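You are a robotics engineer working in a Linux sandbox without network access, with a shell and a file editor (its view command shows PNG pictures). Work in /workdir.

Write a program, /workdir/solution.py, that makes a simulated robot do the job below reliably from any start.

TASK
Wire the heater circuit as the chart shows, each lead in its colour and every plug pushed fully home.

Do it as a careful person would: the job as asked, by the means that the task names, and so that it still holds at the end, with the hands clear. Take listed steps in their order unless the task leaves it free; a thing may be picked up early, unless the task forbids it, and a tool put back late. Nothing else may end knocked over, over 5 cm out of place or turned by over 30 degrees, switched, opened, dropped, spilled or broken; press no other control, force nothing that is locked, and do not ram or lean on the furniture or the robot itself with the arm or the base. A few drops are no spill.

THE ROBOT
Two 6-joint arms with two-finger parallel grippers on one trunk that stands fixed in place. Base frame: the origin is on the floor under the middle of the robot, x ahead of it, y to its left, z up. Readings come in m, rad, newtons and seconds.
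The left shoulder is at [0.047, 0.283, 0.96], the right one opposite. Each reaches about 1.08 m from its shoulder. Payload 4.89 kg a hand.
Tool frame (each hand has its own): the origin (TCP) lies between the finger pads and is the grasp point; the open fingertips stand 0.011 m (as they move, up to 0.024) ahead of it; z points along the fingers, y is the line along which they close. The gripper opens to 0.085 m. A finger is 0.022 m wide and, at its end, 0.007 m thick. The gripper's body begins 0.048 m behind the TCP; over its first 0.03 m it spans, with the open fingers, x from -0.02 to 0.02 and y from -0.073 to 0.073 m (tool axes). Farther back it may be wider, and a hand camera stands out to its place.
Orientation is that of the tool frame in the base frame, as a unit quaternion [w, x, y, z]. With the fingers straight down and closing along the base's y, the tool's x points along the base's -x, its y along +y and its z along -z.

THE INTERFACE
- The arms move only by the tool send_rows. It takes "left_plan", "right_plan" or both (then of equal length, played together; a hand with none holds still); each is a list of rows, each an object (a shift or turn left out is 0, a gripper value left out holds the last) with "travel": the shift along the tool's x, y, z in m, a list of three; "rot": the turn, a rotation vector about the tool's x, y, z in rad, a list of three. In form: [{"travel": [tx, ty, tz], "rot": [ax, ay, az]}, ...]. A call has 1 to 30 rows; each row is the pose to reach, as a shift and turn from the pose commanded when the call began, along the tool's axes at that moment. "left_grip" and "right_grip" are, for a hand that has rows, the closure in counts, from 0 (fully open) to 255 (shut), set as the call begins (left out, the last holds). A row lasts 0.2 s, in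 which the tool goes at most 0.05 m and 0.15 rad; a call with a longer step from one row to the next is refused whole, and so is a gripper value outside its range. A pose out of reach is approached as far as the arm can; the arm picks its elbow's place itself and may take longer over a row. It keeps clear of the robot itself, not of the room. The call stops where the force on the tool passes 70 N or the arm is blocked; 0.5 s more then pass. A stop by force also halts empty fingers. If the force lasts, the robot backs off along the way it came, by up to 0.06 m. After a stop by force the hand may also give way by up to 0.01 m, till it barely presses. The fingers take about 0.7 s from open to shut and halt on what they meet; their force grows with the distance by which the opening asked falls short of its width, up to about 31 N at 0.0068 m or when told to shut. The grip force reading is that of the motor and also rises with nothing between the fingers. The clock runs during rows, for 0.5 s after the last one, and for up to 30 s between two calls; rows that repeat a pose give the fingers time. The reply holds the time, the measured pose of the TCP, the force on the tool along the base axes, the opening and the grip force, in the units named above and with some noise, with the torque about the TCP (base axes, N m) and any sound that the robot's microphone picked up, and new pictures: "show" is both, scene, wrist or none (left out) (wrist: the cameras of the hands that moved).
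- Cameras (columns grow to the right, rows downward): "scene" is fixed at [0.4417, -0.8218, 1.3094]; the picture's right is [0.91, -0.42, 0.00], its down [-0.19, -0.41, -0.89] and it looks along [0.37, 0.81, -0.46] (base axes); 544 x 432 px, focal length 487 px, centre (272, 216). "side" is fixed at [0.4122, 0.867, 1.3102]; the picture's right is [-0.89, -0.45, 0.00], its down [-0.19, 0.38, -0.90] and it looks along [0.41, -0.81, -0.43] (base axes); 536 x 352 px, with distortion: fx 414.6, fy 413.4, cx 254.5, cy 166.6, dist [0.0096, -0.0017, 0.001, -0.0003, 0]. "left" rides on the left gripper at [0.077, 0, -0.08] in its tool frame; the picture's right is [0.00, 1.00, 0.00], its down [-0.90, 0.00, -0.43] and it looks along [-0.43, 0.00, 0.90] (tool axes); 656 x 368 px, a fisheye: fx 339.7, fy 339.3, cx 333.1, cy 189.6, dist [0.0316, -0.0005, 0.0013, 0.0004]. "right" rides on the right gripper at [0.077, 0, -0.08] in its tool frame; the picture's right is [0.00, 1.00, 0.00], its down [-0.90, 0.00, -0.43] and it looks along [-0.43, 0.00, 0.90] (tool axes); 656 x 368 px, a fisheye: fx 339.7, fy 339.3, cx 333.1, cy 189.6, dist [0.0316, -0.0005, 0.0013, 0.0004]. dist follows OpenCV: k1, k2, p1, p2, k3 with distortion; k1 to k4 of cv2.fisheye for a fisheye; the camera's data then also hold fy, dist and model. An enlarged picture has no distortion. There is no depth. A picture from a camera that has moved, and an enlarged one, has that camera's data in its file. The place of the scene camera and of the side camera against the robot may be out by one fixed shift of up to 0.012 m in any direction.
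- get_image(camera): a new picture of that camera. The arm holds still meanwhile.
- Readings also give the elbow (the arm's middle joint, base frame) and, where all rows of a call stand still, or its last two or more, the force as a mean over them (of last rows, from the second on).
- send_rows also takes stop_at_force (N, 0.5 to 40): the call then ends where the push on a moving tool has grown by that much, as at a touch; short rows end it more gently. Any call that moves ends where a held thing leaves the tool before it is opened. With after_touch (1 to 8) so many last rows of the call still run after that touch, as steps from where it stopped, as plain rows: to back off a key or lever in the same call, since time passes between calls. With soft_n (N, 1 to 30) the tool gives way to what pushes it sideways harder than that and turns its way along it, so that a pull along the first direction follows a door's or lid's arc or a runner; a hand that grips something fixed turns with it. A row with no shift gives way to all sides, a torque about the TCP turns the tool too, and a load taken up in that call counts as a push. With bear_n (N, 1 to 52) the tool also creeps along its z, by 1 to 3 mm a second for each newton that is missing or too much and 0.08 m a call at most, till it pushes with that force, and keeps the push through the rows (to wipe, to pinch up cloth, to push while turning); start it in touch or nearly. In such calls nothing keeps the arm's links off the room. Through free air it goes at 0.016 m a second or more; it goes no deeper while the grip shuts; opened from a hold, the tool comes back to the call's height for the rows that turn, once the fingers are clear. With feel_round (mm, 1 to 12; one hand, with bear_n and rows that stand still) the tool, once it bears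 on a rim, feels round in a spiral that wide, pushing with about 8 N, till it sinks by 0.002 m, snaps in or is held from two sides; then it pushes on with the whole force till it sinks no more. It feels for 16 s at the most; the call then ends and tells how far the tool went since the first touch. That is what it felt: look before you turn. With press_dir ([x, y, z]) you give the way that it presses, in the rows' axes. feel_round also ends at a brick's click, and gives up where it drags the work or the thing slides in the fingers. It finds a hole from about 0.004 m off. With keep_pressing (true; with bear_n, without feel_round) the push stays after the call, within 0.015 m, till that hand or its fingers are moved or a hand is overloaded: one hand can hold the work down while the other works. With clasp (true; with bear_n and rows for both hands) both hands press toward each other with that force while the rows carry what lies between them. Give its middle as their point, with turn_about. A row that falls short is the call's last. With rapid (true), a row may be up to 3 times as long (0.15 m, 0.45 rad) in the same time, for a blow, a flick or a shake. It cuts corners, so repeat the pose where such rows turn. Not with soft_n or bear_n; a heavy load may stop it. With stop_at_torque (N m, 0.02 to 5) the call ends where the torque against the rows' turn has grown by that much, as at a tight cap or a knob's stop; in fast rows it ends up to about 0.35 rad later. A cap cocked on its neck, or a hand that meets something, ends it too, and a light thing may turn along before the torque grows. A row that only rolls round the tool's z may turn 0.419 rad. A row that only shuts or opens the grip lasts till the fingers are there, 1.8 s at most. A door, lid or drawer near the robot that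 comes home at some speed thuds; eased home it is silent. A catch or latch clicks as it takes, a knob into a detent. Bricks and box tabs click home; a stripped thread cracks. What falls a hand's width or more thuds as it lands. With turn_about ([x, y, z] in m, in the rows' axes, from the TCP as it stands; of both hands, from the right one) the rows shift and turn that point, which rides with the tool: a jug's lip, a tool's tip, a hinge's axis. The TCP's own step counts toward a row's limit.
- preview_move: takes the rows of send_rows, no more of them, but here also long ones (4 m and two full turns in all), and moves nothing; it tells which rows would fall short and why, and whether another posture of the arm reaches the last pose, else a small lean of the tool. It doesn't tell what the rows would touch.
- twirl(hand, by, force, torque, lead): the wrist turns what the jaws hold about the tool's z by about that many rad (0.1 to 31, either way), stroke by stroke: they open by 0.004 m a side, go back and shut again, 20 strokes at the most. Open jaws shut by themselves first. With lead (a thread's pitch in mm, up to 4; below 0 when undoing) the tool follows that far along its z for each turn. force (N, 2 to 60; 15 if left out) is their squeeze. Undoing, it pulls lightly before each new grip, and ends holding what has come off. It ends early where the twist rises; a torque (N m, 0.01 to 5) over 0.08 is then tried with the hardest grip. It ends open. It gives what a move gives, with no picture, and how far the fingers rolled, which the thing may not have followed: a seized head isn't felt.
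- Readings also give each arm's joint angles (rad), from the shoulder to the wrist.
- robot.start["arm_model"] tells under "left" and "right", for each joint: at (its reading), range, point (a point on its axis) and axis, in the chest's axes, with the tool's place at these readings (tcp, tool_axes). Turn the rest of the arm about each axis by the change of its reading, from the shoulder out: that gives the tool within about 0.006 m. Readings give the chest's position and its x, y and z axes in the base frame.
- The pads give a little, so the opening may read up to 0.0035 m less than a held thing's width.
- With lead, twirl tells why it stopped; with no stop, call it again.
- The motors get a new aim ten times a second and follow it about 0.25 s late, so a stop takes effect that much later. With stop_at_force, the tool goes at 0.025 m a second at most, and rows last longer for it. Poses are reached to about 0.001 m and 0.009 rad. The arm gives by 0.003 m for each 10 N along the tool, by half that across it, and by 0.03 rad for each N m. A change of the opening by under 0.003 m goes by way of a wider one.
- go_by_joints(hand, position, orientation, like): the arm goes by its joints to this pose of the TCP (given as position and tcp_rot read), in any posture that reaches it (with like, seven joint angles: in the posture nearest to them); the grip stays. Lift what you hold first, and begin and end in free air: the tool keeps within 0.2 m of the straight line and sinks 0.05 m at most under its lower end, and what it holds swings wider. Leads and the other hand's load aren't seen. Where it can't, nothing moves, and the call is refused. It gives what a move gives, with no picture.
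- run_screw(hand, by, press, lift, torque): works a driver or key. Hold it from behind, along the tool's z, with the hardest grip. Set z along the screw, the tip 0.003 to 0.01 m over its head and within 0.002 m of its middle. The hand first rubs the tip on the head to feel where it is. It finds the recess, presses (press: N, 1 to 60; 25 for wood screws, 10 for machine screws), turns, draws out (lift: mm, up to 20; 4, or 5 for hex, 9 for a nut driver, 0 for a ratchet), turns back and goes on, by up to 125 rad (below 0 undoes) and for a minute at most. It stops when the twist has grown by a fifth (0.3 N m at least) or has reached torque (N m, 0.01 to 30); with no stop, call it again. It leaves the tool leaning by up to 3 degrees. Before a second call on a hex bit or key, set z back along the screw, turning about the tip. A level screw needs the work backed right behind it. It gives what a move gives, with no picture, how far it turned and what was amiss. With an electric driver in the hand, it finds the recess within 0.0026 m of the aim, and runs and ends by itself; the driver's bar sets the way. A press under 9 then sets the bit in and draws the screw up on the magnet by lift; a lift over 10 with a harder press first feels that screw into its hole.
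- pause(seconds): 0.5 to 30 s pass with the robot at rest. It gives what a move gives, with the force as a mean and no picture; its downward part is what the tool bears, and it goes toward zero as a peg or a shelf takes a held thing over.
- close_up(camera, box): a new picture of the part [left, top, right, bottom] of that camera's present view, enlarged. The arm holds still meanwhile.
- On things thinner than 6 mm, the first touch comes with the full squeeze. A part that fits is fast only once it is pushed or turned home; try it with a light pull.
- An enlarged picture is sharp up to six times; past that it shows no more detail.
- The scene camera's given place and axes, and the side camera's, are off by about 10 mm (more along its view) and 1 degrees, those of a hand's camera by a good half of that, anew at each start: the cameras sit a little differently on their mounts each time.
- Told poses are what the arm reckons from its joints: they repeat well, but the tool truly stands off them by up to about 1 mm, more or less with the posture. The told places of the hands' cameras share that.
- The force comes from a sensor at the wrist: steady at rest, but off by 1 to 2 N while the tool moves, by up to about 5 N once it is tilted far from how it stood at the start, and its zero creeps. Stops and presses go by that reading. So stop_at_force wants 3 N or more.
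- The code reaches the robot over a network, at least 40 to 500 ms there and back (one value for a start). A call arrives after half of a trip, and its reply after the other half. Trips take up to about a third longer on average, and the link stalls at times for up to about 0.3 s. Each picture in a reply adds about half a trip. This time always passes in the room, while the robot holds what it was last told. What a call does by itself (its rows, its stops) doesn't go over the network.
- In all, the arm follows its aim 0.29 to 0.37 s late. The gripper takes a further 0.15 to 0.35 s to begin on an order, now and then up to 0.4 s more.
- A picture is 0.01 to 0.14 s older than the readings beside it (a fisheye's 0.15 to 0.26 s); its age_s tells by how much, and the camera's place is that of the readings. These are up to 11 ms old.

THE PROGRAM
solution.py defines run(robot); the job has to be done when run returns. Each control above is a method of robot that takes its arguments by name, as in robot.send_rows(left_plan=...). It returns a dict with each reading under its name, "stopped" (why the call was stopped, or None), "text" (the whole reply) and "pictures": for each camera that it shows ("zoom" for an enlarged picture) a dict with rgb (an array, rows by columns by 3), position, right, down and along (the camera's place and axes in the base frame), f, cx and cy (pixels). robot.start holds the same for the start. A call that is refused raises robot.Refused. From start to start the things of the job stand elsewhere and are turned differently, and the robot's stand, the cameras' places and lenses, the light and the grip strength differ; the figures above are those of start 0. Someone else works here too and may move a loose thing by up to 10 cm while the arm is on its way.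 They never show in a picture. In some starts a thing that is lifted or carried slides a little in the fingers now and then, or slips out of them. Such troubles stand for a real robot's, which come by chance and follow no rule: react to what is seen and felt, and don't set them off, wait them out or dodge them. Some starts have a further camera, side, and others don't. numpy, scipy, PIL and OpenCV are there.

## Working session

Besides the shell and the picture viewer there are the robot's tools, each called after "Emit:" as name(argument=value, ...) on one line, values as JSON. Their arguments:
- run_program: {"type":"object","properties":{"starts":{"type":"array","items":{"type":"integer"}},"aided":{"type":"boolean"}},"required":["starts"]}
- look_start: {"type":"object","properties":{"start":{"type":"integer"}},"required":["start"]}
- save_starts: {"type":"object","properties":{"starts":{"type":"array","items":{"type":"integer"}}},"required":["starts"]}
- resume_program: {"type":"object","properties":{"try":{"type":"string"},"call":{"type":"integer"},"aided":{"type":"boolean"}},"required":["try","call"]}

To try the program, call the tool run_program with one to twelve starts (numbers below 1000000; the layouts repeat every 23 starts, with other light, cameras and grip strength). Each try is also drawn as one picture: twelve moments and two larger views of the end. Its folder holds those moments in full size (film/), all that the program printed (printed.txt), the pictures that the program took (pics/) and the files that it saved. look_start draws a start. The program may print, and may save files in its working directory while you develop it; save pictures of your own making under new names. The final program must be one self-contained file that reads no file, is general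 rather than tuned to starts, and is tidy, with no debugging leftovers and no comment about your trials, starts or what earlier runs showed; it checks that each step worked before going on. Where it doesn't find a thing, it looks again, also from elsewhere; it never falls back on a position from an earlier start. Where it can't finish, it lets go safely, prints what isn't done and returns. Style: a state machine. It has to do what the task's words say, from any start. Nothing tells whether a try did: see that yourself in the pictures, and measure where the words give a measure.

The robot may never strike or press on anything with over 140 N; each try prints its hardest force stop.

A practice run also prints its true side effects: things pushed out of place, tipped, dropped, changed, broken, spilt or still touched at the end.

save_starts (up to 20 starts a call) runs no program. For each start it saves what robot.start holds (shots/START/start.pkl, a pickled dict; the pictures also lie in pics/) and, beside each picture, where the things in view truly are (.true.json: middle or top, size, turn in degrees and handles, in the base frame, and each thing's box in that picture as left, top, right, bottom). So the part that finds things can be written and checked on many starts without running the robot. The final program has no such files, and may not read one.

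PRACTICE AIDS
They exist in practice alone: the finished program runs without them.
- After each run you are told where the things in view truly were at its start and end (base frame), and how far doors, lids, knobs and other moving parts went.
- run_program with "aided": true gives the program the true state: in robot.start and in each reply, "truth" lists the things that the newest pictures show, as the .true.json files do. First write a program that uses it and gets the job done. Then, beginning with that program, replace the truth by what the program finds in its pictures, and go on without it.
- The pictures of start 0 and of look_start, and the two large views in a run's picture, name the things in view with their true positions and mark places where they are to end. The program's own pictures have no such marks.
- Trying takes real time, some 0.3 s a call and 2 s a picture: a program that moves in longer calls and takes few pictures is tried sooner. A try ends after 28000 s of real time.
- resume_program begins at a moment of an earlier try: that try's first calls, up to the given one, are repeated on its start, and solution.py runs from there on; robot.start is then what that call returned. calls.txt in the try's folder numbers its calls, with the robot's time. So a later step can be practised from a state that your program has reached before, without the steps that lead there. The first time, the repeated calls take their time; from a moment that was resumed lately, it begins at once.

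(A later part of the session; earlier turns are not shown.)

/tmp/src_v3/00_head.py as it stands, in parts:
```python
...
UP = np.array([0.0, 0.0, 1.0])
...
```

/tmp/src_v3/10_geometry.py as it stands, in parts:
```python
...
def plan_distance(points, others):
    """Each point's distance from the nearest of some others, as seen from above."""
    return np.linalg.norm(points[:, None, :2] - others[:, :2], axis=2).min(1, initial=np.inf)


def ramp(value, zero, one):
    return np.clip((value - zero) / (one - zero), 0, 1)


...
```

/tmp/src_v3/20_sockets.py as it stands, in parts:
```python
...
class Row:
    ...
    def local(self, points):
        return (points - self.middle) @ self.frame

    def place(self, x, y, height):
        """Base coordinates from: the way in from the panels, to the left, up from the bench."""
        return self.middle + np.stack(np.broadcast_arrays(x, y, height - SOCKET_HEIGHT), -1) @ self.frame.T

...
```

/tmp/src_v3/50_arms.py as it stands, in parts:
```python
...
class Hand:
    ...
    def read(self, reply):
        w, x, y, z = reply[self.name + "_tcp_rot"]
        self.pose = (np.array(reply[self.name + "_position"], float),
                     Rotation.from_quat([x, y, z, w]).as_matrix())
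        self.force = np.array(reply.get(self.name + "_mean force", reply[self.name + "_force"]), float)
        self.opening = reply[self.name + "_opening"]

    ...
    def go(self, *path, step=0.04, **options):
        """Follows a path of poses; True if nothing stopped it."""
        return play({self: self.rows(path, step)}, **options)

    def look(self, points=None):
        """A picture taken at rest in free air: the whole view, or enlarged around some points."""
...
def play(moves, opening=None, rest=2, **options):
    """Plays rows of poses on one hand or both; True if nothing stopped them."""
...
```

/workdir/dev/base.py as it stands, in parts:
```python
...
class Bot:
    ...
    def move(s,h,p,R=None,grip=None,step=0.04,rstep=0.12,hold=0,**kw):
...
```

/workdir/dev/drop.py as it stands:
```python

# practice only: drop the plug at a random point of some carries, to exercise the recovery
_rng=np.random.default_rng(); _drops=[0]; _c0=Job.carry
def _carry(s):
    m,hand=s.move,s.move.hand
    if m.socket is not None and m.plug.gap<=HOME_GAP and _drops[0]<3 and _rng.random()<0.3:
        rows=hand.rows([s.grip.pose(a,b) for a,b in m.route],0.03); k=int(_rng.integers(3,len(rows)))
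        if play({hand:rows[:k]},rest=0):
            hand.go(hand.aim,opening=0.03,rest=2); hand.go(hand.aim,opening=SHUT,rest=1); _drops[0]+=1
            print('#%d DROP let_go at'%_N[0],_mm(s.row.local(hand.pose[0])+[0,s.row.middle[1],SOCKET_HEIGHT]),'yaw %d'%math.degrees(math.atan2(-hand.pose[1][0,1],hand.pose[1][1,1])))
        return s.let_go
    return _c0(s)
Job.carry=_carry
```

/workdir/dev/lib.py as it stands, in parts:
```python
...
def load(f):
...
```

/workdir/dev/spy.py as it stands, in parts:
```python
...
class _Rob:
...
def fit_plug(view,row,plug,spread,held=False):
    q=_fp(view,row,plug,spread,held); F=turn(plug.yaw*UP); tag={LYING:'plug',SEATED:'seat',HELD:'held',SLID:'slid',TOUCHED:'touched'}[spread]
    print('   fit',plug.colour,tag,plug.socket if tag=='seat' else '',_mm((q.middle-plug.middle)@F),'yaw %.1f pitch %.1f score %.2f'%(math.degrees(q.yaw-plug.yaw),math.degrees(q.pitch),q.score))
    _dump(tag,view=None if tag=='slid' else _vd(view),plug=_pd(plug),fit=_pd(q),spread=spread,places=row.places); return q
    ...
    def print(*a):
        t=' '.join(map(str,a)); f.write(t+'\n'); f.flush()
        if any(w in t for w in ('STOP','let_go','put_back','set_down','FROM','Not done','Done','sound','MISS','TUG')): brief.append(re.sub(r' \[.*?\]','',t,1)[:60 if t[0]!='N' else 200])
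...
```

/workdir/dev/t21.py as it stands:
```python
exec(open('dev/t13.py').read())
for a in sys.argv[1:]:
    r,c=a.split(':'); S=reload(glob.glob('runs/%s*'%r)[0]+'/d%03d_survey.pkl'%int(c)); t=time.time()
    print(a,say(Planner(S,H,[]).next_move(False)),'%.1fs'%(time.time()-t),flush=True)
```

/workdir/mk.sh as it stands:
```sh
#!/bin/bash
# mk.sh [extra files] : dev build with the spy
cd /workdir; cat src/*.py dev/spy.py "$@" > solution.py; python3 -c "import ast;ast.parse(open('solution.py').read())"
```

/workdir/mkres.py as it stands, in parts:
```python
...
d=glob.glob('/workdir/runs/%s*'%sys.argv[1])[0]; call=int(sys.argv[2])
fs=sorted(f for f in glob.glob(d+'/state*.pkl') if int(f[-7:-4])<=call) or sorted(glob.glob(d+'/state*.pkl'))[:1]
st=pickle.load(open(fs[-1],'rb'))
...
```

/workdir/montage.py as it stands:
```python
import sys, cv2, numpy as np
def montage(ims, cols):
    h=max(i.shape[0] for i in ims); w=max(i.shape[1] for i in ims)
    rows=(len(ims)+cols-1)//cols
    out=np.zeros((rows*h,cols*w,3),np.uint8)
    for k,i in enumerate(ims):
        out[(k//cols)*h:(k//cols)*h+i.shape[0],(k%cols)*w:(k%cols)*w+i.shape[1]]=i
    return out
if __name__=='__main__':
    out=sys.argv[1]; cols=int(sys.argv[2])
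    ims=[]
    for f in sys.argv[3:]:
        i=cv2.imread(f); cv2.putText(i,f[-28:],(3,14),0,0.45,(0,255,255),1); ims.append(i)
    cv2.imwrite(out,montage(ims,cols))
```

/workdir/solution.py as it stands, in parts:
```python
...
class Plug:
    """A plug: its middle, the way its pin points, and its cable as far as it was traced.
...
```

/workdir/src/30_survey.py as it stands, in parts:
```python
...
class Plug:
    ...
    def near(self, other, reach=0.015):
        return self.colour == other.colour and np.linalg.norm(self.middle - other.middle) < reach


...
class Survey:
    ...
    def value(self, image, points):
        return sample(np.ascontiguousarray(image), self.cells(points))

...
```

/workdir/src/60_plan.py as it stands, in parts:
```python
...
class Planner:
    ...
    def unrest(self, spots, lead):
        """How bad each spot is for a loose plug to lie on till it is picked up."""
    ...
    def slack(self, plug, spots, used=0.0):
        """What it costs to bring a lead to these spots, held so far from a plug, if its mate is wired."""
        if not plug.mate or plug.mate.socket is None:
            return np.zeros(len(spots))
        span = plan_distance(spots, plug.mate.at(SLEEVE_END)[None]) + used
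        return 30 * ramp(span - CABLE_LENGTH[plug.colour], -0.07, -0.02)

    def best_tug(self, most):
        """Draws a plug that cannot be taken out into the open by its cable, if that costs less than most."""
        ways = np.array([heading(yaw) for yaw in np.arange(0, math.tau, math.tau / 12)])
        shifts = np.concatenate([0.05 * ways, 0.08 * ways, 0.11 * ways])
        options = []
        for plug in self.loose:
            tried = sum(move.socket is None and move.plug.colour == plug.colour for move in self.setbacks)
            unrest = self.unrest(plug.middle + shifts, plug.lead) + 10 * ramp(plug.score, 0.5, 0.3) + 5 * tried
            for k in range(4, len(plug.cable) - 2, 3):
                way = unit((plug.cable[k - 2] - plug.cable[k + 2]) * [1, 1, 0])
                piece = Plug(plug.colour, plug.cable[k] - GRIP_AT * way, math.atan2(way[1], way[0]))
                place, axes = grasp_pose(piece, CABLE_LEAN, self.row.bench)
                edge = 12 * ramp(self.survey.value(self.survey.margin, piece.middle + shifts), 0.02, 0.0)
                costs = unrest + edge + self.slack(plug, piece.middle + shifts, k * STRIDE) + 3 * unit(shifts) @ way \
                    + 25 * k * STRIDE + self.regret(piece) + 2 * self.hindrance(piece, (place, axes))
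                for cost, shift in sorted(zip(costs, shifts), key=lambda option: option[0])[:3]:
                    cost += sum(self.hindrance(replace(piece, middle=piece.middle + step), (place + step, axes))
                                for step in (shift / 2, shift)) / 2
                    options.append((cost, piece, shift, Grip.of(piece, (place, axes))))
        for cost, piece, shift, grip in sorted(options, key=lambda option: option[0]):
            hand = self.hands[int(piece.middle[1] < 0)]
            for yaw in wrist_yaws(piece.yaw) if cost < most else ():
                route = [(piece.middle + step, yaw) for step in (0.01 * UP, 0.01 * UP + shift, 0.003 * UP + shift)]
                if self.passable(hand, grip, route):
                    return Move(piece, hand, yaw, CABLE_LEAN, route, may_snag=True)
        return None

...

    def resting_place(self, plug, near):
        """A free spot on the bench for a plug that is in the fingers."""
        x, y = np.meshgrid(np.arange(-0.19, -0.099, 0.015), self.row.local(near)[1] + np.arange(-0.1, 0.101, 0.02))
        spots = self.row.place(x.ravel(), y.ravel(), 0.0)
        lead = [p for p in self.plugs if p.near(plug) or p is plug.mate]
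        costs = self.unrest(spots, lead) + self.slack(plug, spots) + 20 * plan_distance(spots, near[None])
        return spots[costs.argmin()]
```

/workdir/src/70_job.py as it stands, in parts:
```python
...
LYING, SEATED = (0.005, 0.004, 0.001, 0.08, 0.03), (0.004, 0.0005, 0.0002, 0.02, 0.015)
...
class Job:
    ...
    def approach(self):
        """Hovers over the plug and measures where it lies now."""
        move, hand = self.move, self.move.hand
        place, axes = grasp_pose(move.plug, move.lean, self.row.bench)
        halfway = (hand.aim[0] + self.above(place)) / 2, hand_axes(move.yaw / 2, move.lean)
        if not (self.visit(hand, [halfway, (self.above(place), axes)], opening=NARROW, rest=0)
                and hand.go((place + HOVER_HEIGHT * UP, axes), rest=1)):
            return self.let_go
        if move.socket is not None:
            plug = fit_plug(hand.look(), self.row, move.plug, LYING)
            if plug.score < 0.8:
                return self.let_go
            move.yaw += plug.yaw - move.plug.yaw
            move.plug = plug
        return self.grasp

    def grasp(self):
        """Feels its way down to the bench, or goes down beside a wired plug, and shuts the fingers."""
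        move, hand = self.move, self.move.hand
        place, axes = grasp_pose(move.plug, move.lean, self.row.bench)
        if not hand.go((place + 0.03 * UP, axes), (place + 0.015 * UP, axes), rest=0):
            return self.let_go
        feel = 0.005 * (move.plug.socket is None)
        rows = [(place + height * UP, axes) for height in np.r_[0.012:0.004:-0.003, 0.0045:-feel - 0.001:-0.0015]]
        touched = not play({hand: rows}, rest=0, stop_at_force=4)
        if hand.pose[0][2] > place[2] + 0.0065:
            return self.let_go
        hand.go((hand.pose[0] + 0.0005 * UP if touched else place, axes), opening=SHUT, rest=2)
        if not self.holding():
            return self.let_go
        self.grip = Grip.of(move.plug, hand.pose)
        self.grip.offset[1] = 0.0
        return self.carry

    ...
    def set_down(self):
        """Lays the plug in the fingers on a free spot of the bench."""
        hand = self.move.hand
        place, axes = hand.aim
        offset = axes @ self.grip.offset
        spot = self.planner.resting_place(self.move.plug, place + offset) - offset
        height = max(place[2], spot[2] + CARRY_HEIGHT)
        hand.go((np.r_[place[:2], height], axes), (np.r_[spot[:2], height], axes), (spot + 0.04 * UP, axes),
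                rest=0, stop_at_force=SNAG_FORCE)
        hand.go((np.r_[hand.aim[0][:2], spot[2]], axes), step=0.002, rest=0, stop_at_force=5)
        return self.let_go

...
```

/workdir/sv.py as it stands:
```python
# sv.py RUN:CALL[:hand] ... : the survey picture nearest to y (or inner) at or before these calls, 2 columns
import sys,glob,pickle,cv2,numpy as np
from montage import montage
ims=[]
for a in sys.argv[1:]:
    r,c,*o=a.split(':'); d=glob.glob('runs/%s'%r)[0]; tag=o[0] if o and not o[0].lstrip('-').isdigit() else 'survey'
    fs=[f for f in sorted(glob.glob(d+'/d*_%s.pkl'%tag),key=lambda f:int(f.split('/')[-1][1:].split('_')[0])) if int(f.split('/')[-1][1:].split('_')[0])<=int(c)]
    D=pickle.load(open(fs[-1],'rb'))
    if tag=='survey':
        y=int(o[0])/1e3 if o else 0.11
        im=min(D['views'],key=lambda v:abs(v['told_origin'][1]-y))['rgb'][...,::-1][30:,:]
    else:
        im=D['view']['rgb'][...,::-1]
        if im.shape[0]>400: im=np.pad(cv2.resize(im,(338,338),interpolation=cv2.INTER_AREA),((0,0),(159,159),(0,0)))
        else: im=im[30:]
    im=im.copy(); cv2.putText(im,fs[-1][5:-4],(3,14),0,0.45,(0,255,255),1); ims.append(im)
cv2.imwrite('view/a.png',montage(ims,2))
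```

```bash
cd /workdir && python3 sv.py 025_start47:499:110 025_start47:509:held 025_start47:525:110 025_start47:551:110 025_start47:603:110 025_start47:606:plug 025_start47:701:110 025_start47:711:held; awk '/^#499 /,/^#528 /' runs/025_start47/log.txt | grep -e fit -e socket -e wired | cut -c1-200;  awk '/^#707 /,/^#712 /' runs/025_start47/log.txt | grep -e fit -e socket -e wired | cut -c1-200
```

```text
   wired 0:0.0 1:0.0 2:0.0 4:0.0 5:0.0 7:0.0 9:0.0 loose red(754,64,-45|0.86>4) yel(832,-418,7|0.91>y-310) yel(810,-310,7|0.91>y-418)
   fit red plug  [4.0, 0.7, 0.7] yaw 2.0 pitch 0.5 score 1.37
   fit red held  [-3.7, -0.6, -0.4] yaw -0.7 pitch -0.6 score 0.51
   fit red slid  [-3.9, -0.6, -0.2] yaw -0.7 pitch -0.6 score 0.51
   socket [-0.2, 0.4, 0.5] score 0.77
   socket [0.4, 0.3, 0.1] score 0.79
   fit red seat 4 [10.9, 0.0, 0.0] yaw -0.2 pitch 0.6 score 0.42
   socket [-0.2, 0.4, 0.5] score 0.76
   wired 0:0.0 1:0.0 2:0.0 5:0.0 7:0.0 9:0.0 loose red(755,-41,-22|0.78>y50) red(756,50,-45|0.75>y-41) yel(832,-418,7|0.91>y-310) yel(810,-310,7|0.91>y-418)
   fit red plug  [0.3, 0.2, -0.4] yaw 3.8 pitch -1.4 score 1.46
   fit red held  [-4.0, -0.3, 0.3] yaw 0.3 pitch -0.0 score 0.51
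   fit red slid  [-4.5, -0.3, 0.6] yaw 0.3 pitch -0.2 score 0.51
   socket [-0.1, -0.1, 0.3] score 0.79
   socket [0.6, 0.4, 0.1] score 0.79
   fit red seat 4 [10.8, 0.1, 0.1] yaw 0.2 pitch 0.2 score 0.40
   socket [-0.1, 0.5, 0.6] score 0.76
   wired 0:0.0 1:0.0 2:0.0 5:0.0 6:-0.1 7:0.0 8:-0.1 9:0.0 loose red(739,-19,-7|0.78>y12) red(740,12,15|0.75>y-19)
   wired 0:0.0 1:0.0 2:0.0 5:0.0 6:-0.1 7:0.0 8:-0.1 9:0.0 loose red(741,-19,-7|0.78>y12) red(742,12,15|0.71>y-19)
   wired 0:0.0 1:0.0 2:0.0 5:0.0 6:-0.1 7:0.0 8:-0.1 9:0.0 loose red(702,62,22|0.80>y76) red(676,76,29|0.68>y62)
   wired 0:0.0 1:0.0 2:0.0 5:0.0 6:-0.1 7:0.0 8:-0.1 9:0.0 loose red(702,62,22|0.74>y78) red(680,78,29|0.66>y62)
   wired 0:0.0 1:0.0 2:0.0 5:0.0 6:-0.1 7:0.0 8:-0.1 9:0.0 loose red(702,62,22|0.80>y76) red(676,76,29|0.70>y62)
   wired 0:0.0 1:0.0 2:0.0 5:0.0 6:-0.1 7:0.0 8:-0.1 9:0.0 loose red(702,62,22|0.75>y76) red(676,76,29|0.69>y62)
   wired 0:0.0 1:0.0 2:0.0 5:0.0 6:-0.1 7:0.0 8:-0.1 9:0.0 loose red(670,78,29|0.79>y66) red(698,66,22|0.76>y78)
   wired 0:0.0 1:0.0 2:0.0 5:0.0 6:-0.1 7:0.0 8:-0.1 9:0.0 loose red(670,78,29|0.78>y66) red(698,66,15|0.71>y78)
   wired 0:0.0 1:0.0 2:0.0 5:0.0 6:-0.1 7:0.0 8:-0.1 9:0.0 loose red(670,78,29|0.80>y66) red(696,66,22|0.78>y78)
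   wired 0:0.0 1:0.0 2:0.0 5:0.0 6:-0.1 7:0.0 8:-0.1 9:0.0 loose red(670,78,29|0.78>y66) red(698,66,15|0.73>y78)
   fit red plug  [-0.2, -0.3, -0.4] yaw 4.3 pitch -2.7 score 1.48
   fit red held  [-0.1, -0.1, 0.8] yaw 0.4 pitch 3.3 score 0.51
   fit red slid  [-0.4, -0.1, 1.1] yaw 0.4 pitch 3.2 score 0.52
   socket [-0.4, 0.3, 0.8] score 0.74
   socket [0.5, 0.2, 0.1] score 0.79
   fit red seat 4 [0.2, -0.1, 0.0] yaw 0.1 pitch -1.0 score 1.29
   wired 0:0.0 1:0.0 2:0.0 4:-0.2 5:0.0 6:-0.1 7:0.0 8:-0.1 9:0.0 loose red(692,40,-60|0.82>4)
   fit red plug  [0.6, -0.4, 0.0] yaw -1.7 pitch 0.1 score 1.51
   fit red held  [0.0, -0.4, -0.5] yaw -1.0 pitch 0.0 score 0.48
   fit red slid  [0.8, -0.4, -1.0] yaw -1.0 pitch 0.4 score 0.48
   socket [-0.5, 0.2, 0.5] score 0.80
   socket [0.5, -0.6, 0.1] score 0.87
   fit black seat 0 [0.2, -0.1, -0.1] yaw 0.5 pitch -0.3 score 1.50
   socket [0.3, -0.1, 0.1] score 0.80
   fit red seat 1 [-0.1, 0.1, 0.0] yaw 0.2 pitch -0.4 score 1.25
   socket [0.8, 0.2, 0.1] score 0.62
   fit red seat 2 [-1.6, -0.0, -0.0] yaw 0.4 pitch -1.5 score 1.27
   socket [0.5, 0.5, 0.0] score 0.80
   fit red seat 3 [-2.3, 0.2, 0.0] yaw 0.6 pitch 0.0 score 1.40
   socket [0.4, 0.4, 0.1] score 0.79
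   fit red seat 4 [0.0, 0.0, 0.0] yaw -0.1 pitch -0.7 score 1.29
   socket [1.0, 0.3, 0.2] score 0.88
   fit black seat 5 [-0.1, 0.1, -0.0] yaw 0.2 pitch 1.3 score 1.40
```

View /workdir/view/a.png

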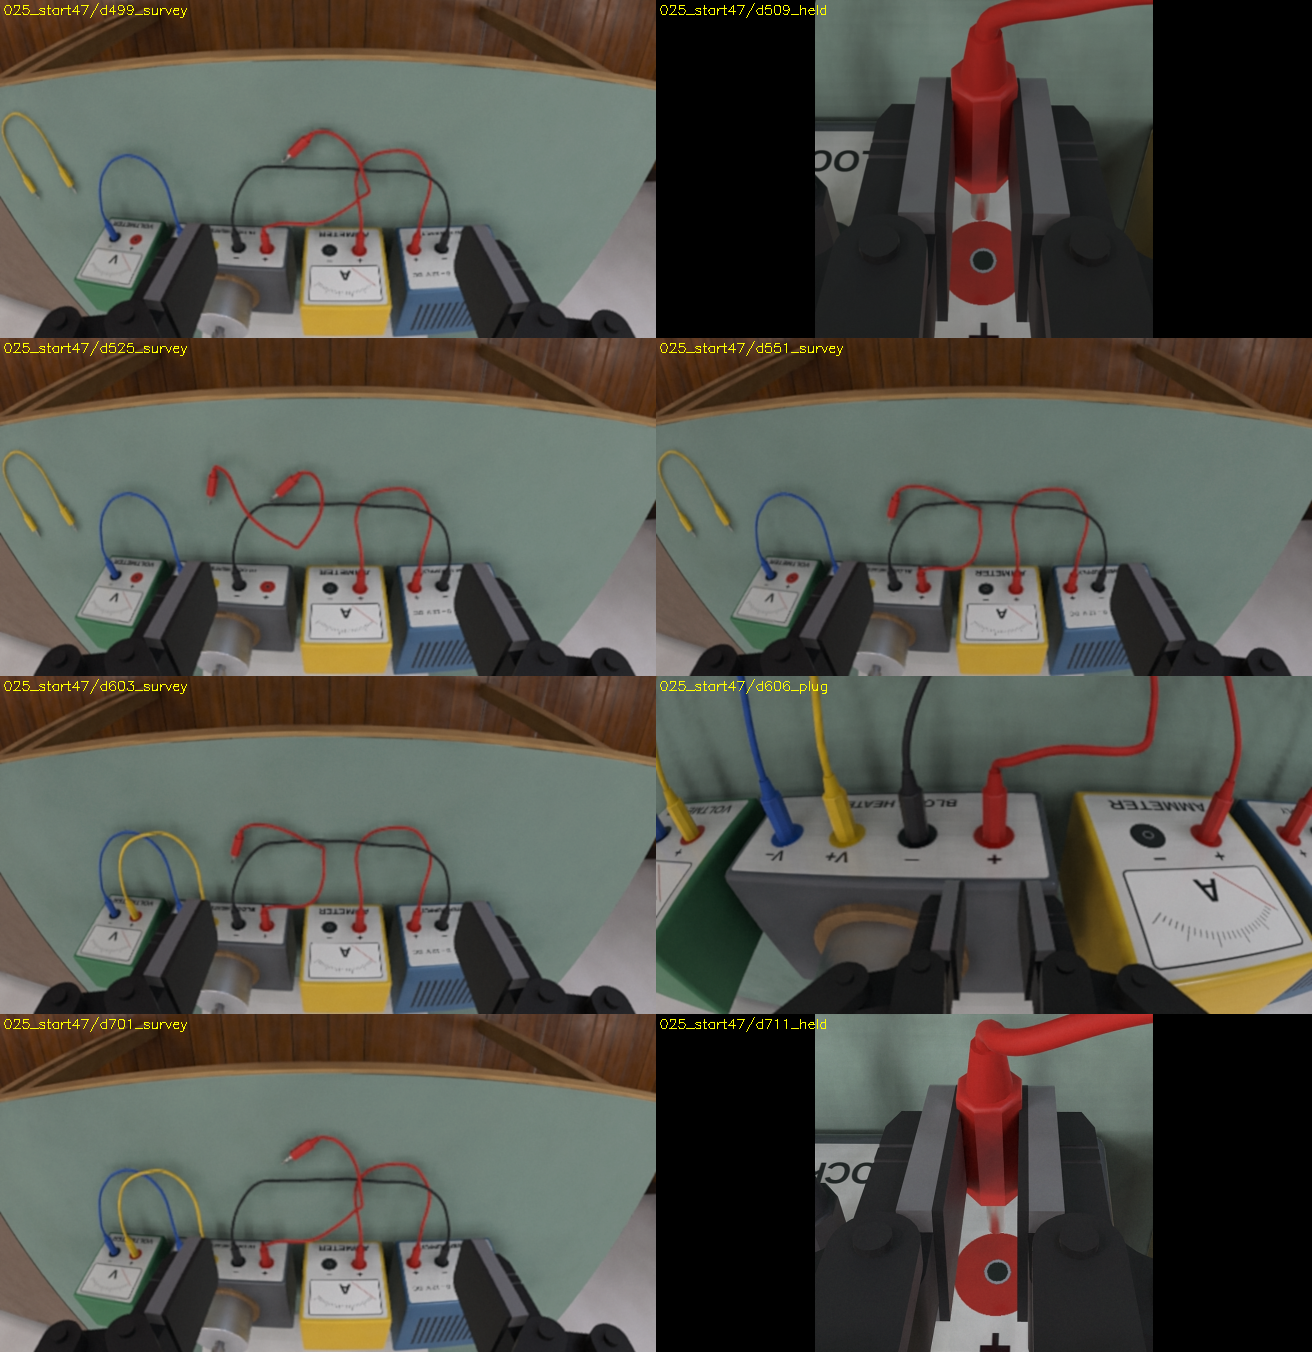

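```bash
cd /workdir && python3 sv.py 021_start47:51:110 021_start47:54:plug 021_start47:60:held 021_start47:77:seat 021_start47:193:110 021_start47:215:110; grep -A1 "approach.*FROM" runs/025_start47/log.txt | grep fit;  grep -h -A1 "approach.*FROM" runs/019*/log.txt runs/021*/log.txt | grep fit | awk '{print $4}' | tr -d '[,' | tr '\n' ' '
```

```text
   fit red plug  [0.4, -0.1, 0.2] yaw 0.4 pitch -1.1 score 1.50
   fit red plug  [0.4, 0.1, 0.3] yaw 0.2 pitch -0.8 score 1.49
   fit red plug  [4.0, 0.7, 0.7] yaw 2.0 pitch 0.5 score 1.37
   fit red plug  [4.6, 0.1, 0.4] yaw -0.3 pitch -0.4 score 1.36
   fit red plug  [4.6, 0.5, 0.2] yaw 0.5 pitch -0.2 score 1.36
   fit red plug  [4.0, 0.1, 0.4] yaw -0.3 pitch -0.0 score 1.36
   fit red plug  [4.6, 0.2, 0.5] yaw -0.0 pitch -0.3 score 1.36
   fit red plug  [3.0, -0.2, 0.7] yaw -0.2 pitch 0.5 score 1.40
   fit red plug  [3.3, 0.2, 0.7] yaw 1.2 pitch 0.7 score 1.39
-0.2 -0.3 1.4 -0.1 0.6 -2.2 0.6 0.5 0.3 0.2 0.6 0.3 0.1 0.4 0.3 0.4 0.6 0.6 0.3 0.4 -0.6 0.0 -0.2 
```

View /workdir/view/a.png

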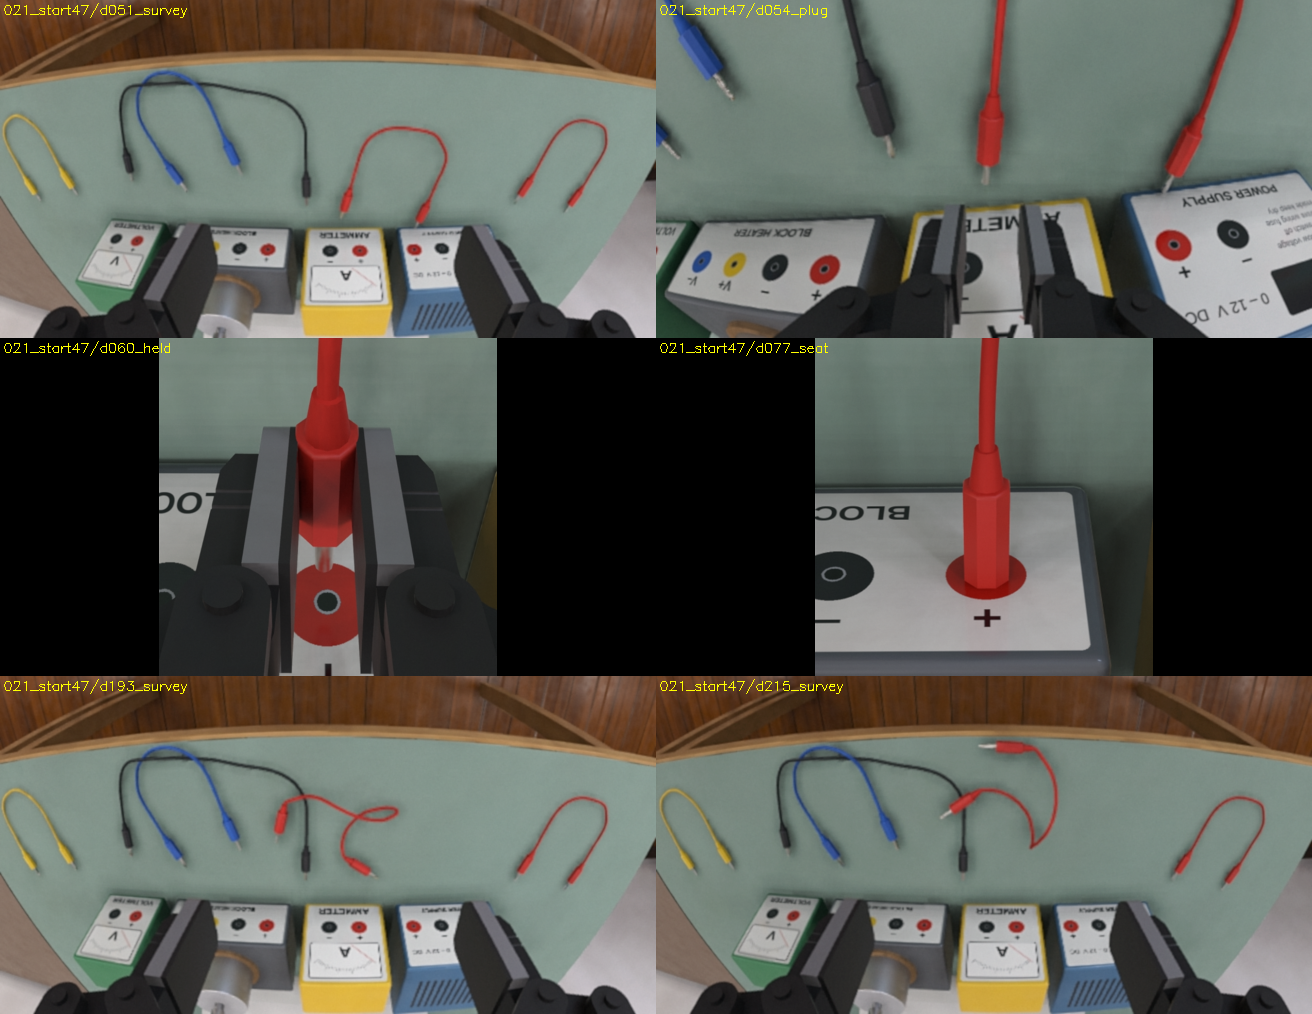

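```bash
cd /workdir && python3 - <<'E'
import glob,pickle,numpy as np
D=np.array([(lambda s:s['sockets'][0]-s['sockets'][1])(pickle.load(open(sorted(glob.glob(d+'/state*.pkl'))[0],'rb'))) for d in glob.glob('runs/019*')+glob.glob('runs/021*')])
print(np.round(np.abs(D).max(0)*1e3,1).T); print(np.round(D.std(0)*1e3,1).T)
def sub(f,a,b):
    s=open(f).read(); assert s.count(a)==1,(f,a,s.count(a)); open(f,'w').write(s.replace(a,b))
f='src/70_job.py'
sub(f,'''        """Hovers over the plug and measures where it lies now."""
''','''        """Hovers over the plug and, if it is loose, measures where it lies now."""
''')
sub(f,'''        if move.socket is not None:
            plug = fit_plug(hand.look(), self.row, move.plug, LYING)
''','''        if move.plug.socket is not None:
            move.plug.middle = move.plug.middle + (self.sockets[hand] - self.row.places)[move.plug.socket]
        elif move.socket is not None:
            plug = fit_plug(hand.look(), self.row, move.plug, LYING)
''')
sub(f,'''        if not hand.go((place + 0.03 * UP, axes), (place + 0.015 * UP, axes), rest=0):
            return self.let_go
        feel = 0.005 * (move.plug.socket is None)
        rows = [(place + height * UP, axes) for height in np.r_[0.012:0.004:-0.003, 0.0045:-feel - 0.001:-0.0015]]
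        touched = not play({hand: rows}, rest=0, stop_at_force=4)
''','''        feel = 0.005 * (move.plug.socket is None)
        heights = np.r_[0.035, 0.025, 0.015:0.004:-0.003, 0.0045:-feel - 0.001:-0.0015]
        touched = not hand.go(*((place + height * UP, axes) for height in heights), rest=0, stop_at_force=4)
''')
sub(f,"self.planner.resting_place(self.move.plug, place + offset)","self.planner.resting_place(self.move, place + offset)")
f='src/60_plan.py'
s=open(f).read(); a=s.index('    def resting_place')
s=s[:a]+'''    def resting_place(self, move, near):
        """A free spot on the bench for the plug that a move has in the fingers."""
        plug = move.plug
        x, y = np.meshgrid(np.arange(-0.19, -0.099, 0.015), self.row.local(near)[1] + np.arange(-0.1, 0.101, 0.02))
        spots = self.row.place(x.ravel(), y.ravel(), 0.0)
        lead = [p for p in self.plugs if p.near(plug) or p is plug.mate]
        costs = self.unrest(spots, lead) + self.slack(plug, spots) + 20 * plan_distance(spots, near[None])
        mate = plug.lead[-1].middle if move.landing is None else move.landing
        return spots[(costs + 7 * ramp(plan_distance(spots, mate[None]), 0.08, 0.02)).argmin()]
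'''
open(f,'w').write(s)
sub(f,'''                edge = 12 * ramp(self.survey.value(self.survey.margin, piece.middle + shifts), 0.02, 0.0)
''','''                margins = self.survey.value(self.survey.margin, np.vstack([piece.middle, piece.middle + shifts]))
                edge = 12 * ramp(margins[0], 0.01, 0.0) + 12 * ramp(margins[1:], 0.02, 0.0)
''')
E
python3 dev/t21.py 025_start47:762 025_start47:812
```

```text
[[3.2 3.1 3.1 3.1 3.  2.9 2.9 2.9 3.  3. ]
 [3.8 3.7 3.2 3.1 3.1 3.1 3.1 3.1 3.1 3.3]
 [1.6 1.6 1.6 1.7 1.6 1.7 1.7 1.7 1.8 1.7]]
[[1.9 1.9 1.9 1.9 1.9 1.9 1.9 1.8 1.8 1.8]
 [1.6 1.8 1.6 1.6 1.5 1.5 1.5 1.6 1.5 1.5]
 [0.7 0.7 0.7 0.7 0.7 0.7 0.7 0.7 0.7 0.7]]
025_start47:762 None 0.1s
025_start47:812 None 0.1s
```

```bash
cd /workdir && python3 - <<'E'
def sub(f,a,b):
    s=open(f).read(); assert s.count(a)==1,(f,a,s.count(a)); open(f,'w').write(s.replace(a,b))
f='src/70_job.py'
sub(f,'''            move.plug.middle = move.plug.middle + (self.sockets[hand] - self.row.places)[move.plug.socket]
''','''            shift = (self.sockets[hand] - self.row.places)[move.plug.socket]
            move.plug = replace(move.plug, middle=move.plug.middle + shift)
            move.route = [(middle + shift, yaw) for middle, yaw in move.route]
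''')
E
./mk.sh dev/drop.py; python3 -c "import ast;ast.parse(open('solution.py').read())"
```

```text
(no output)
```

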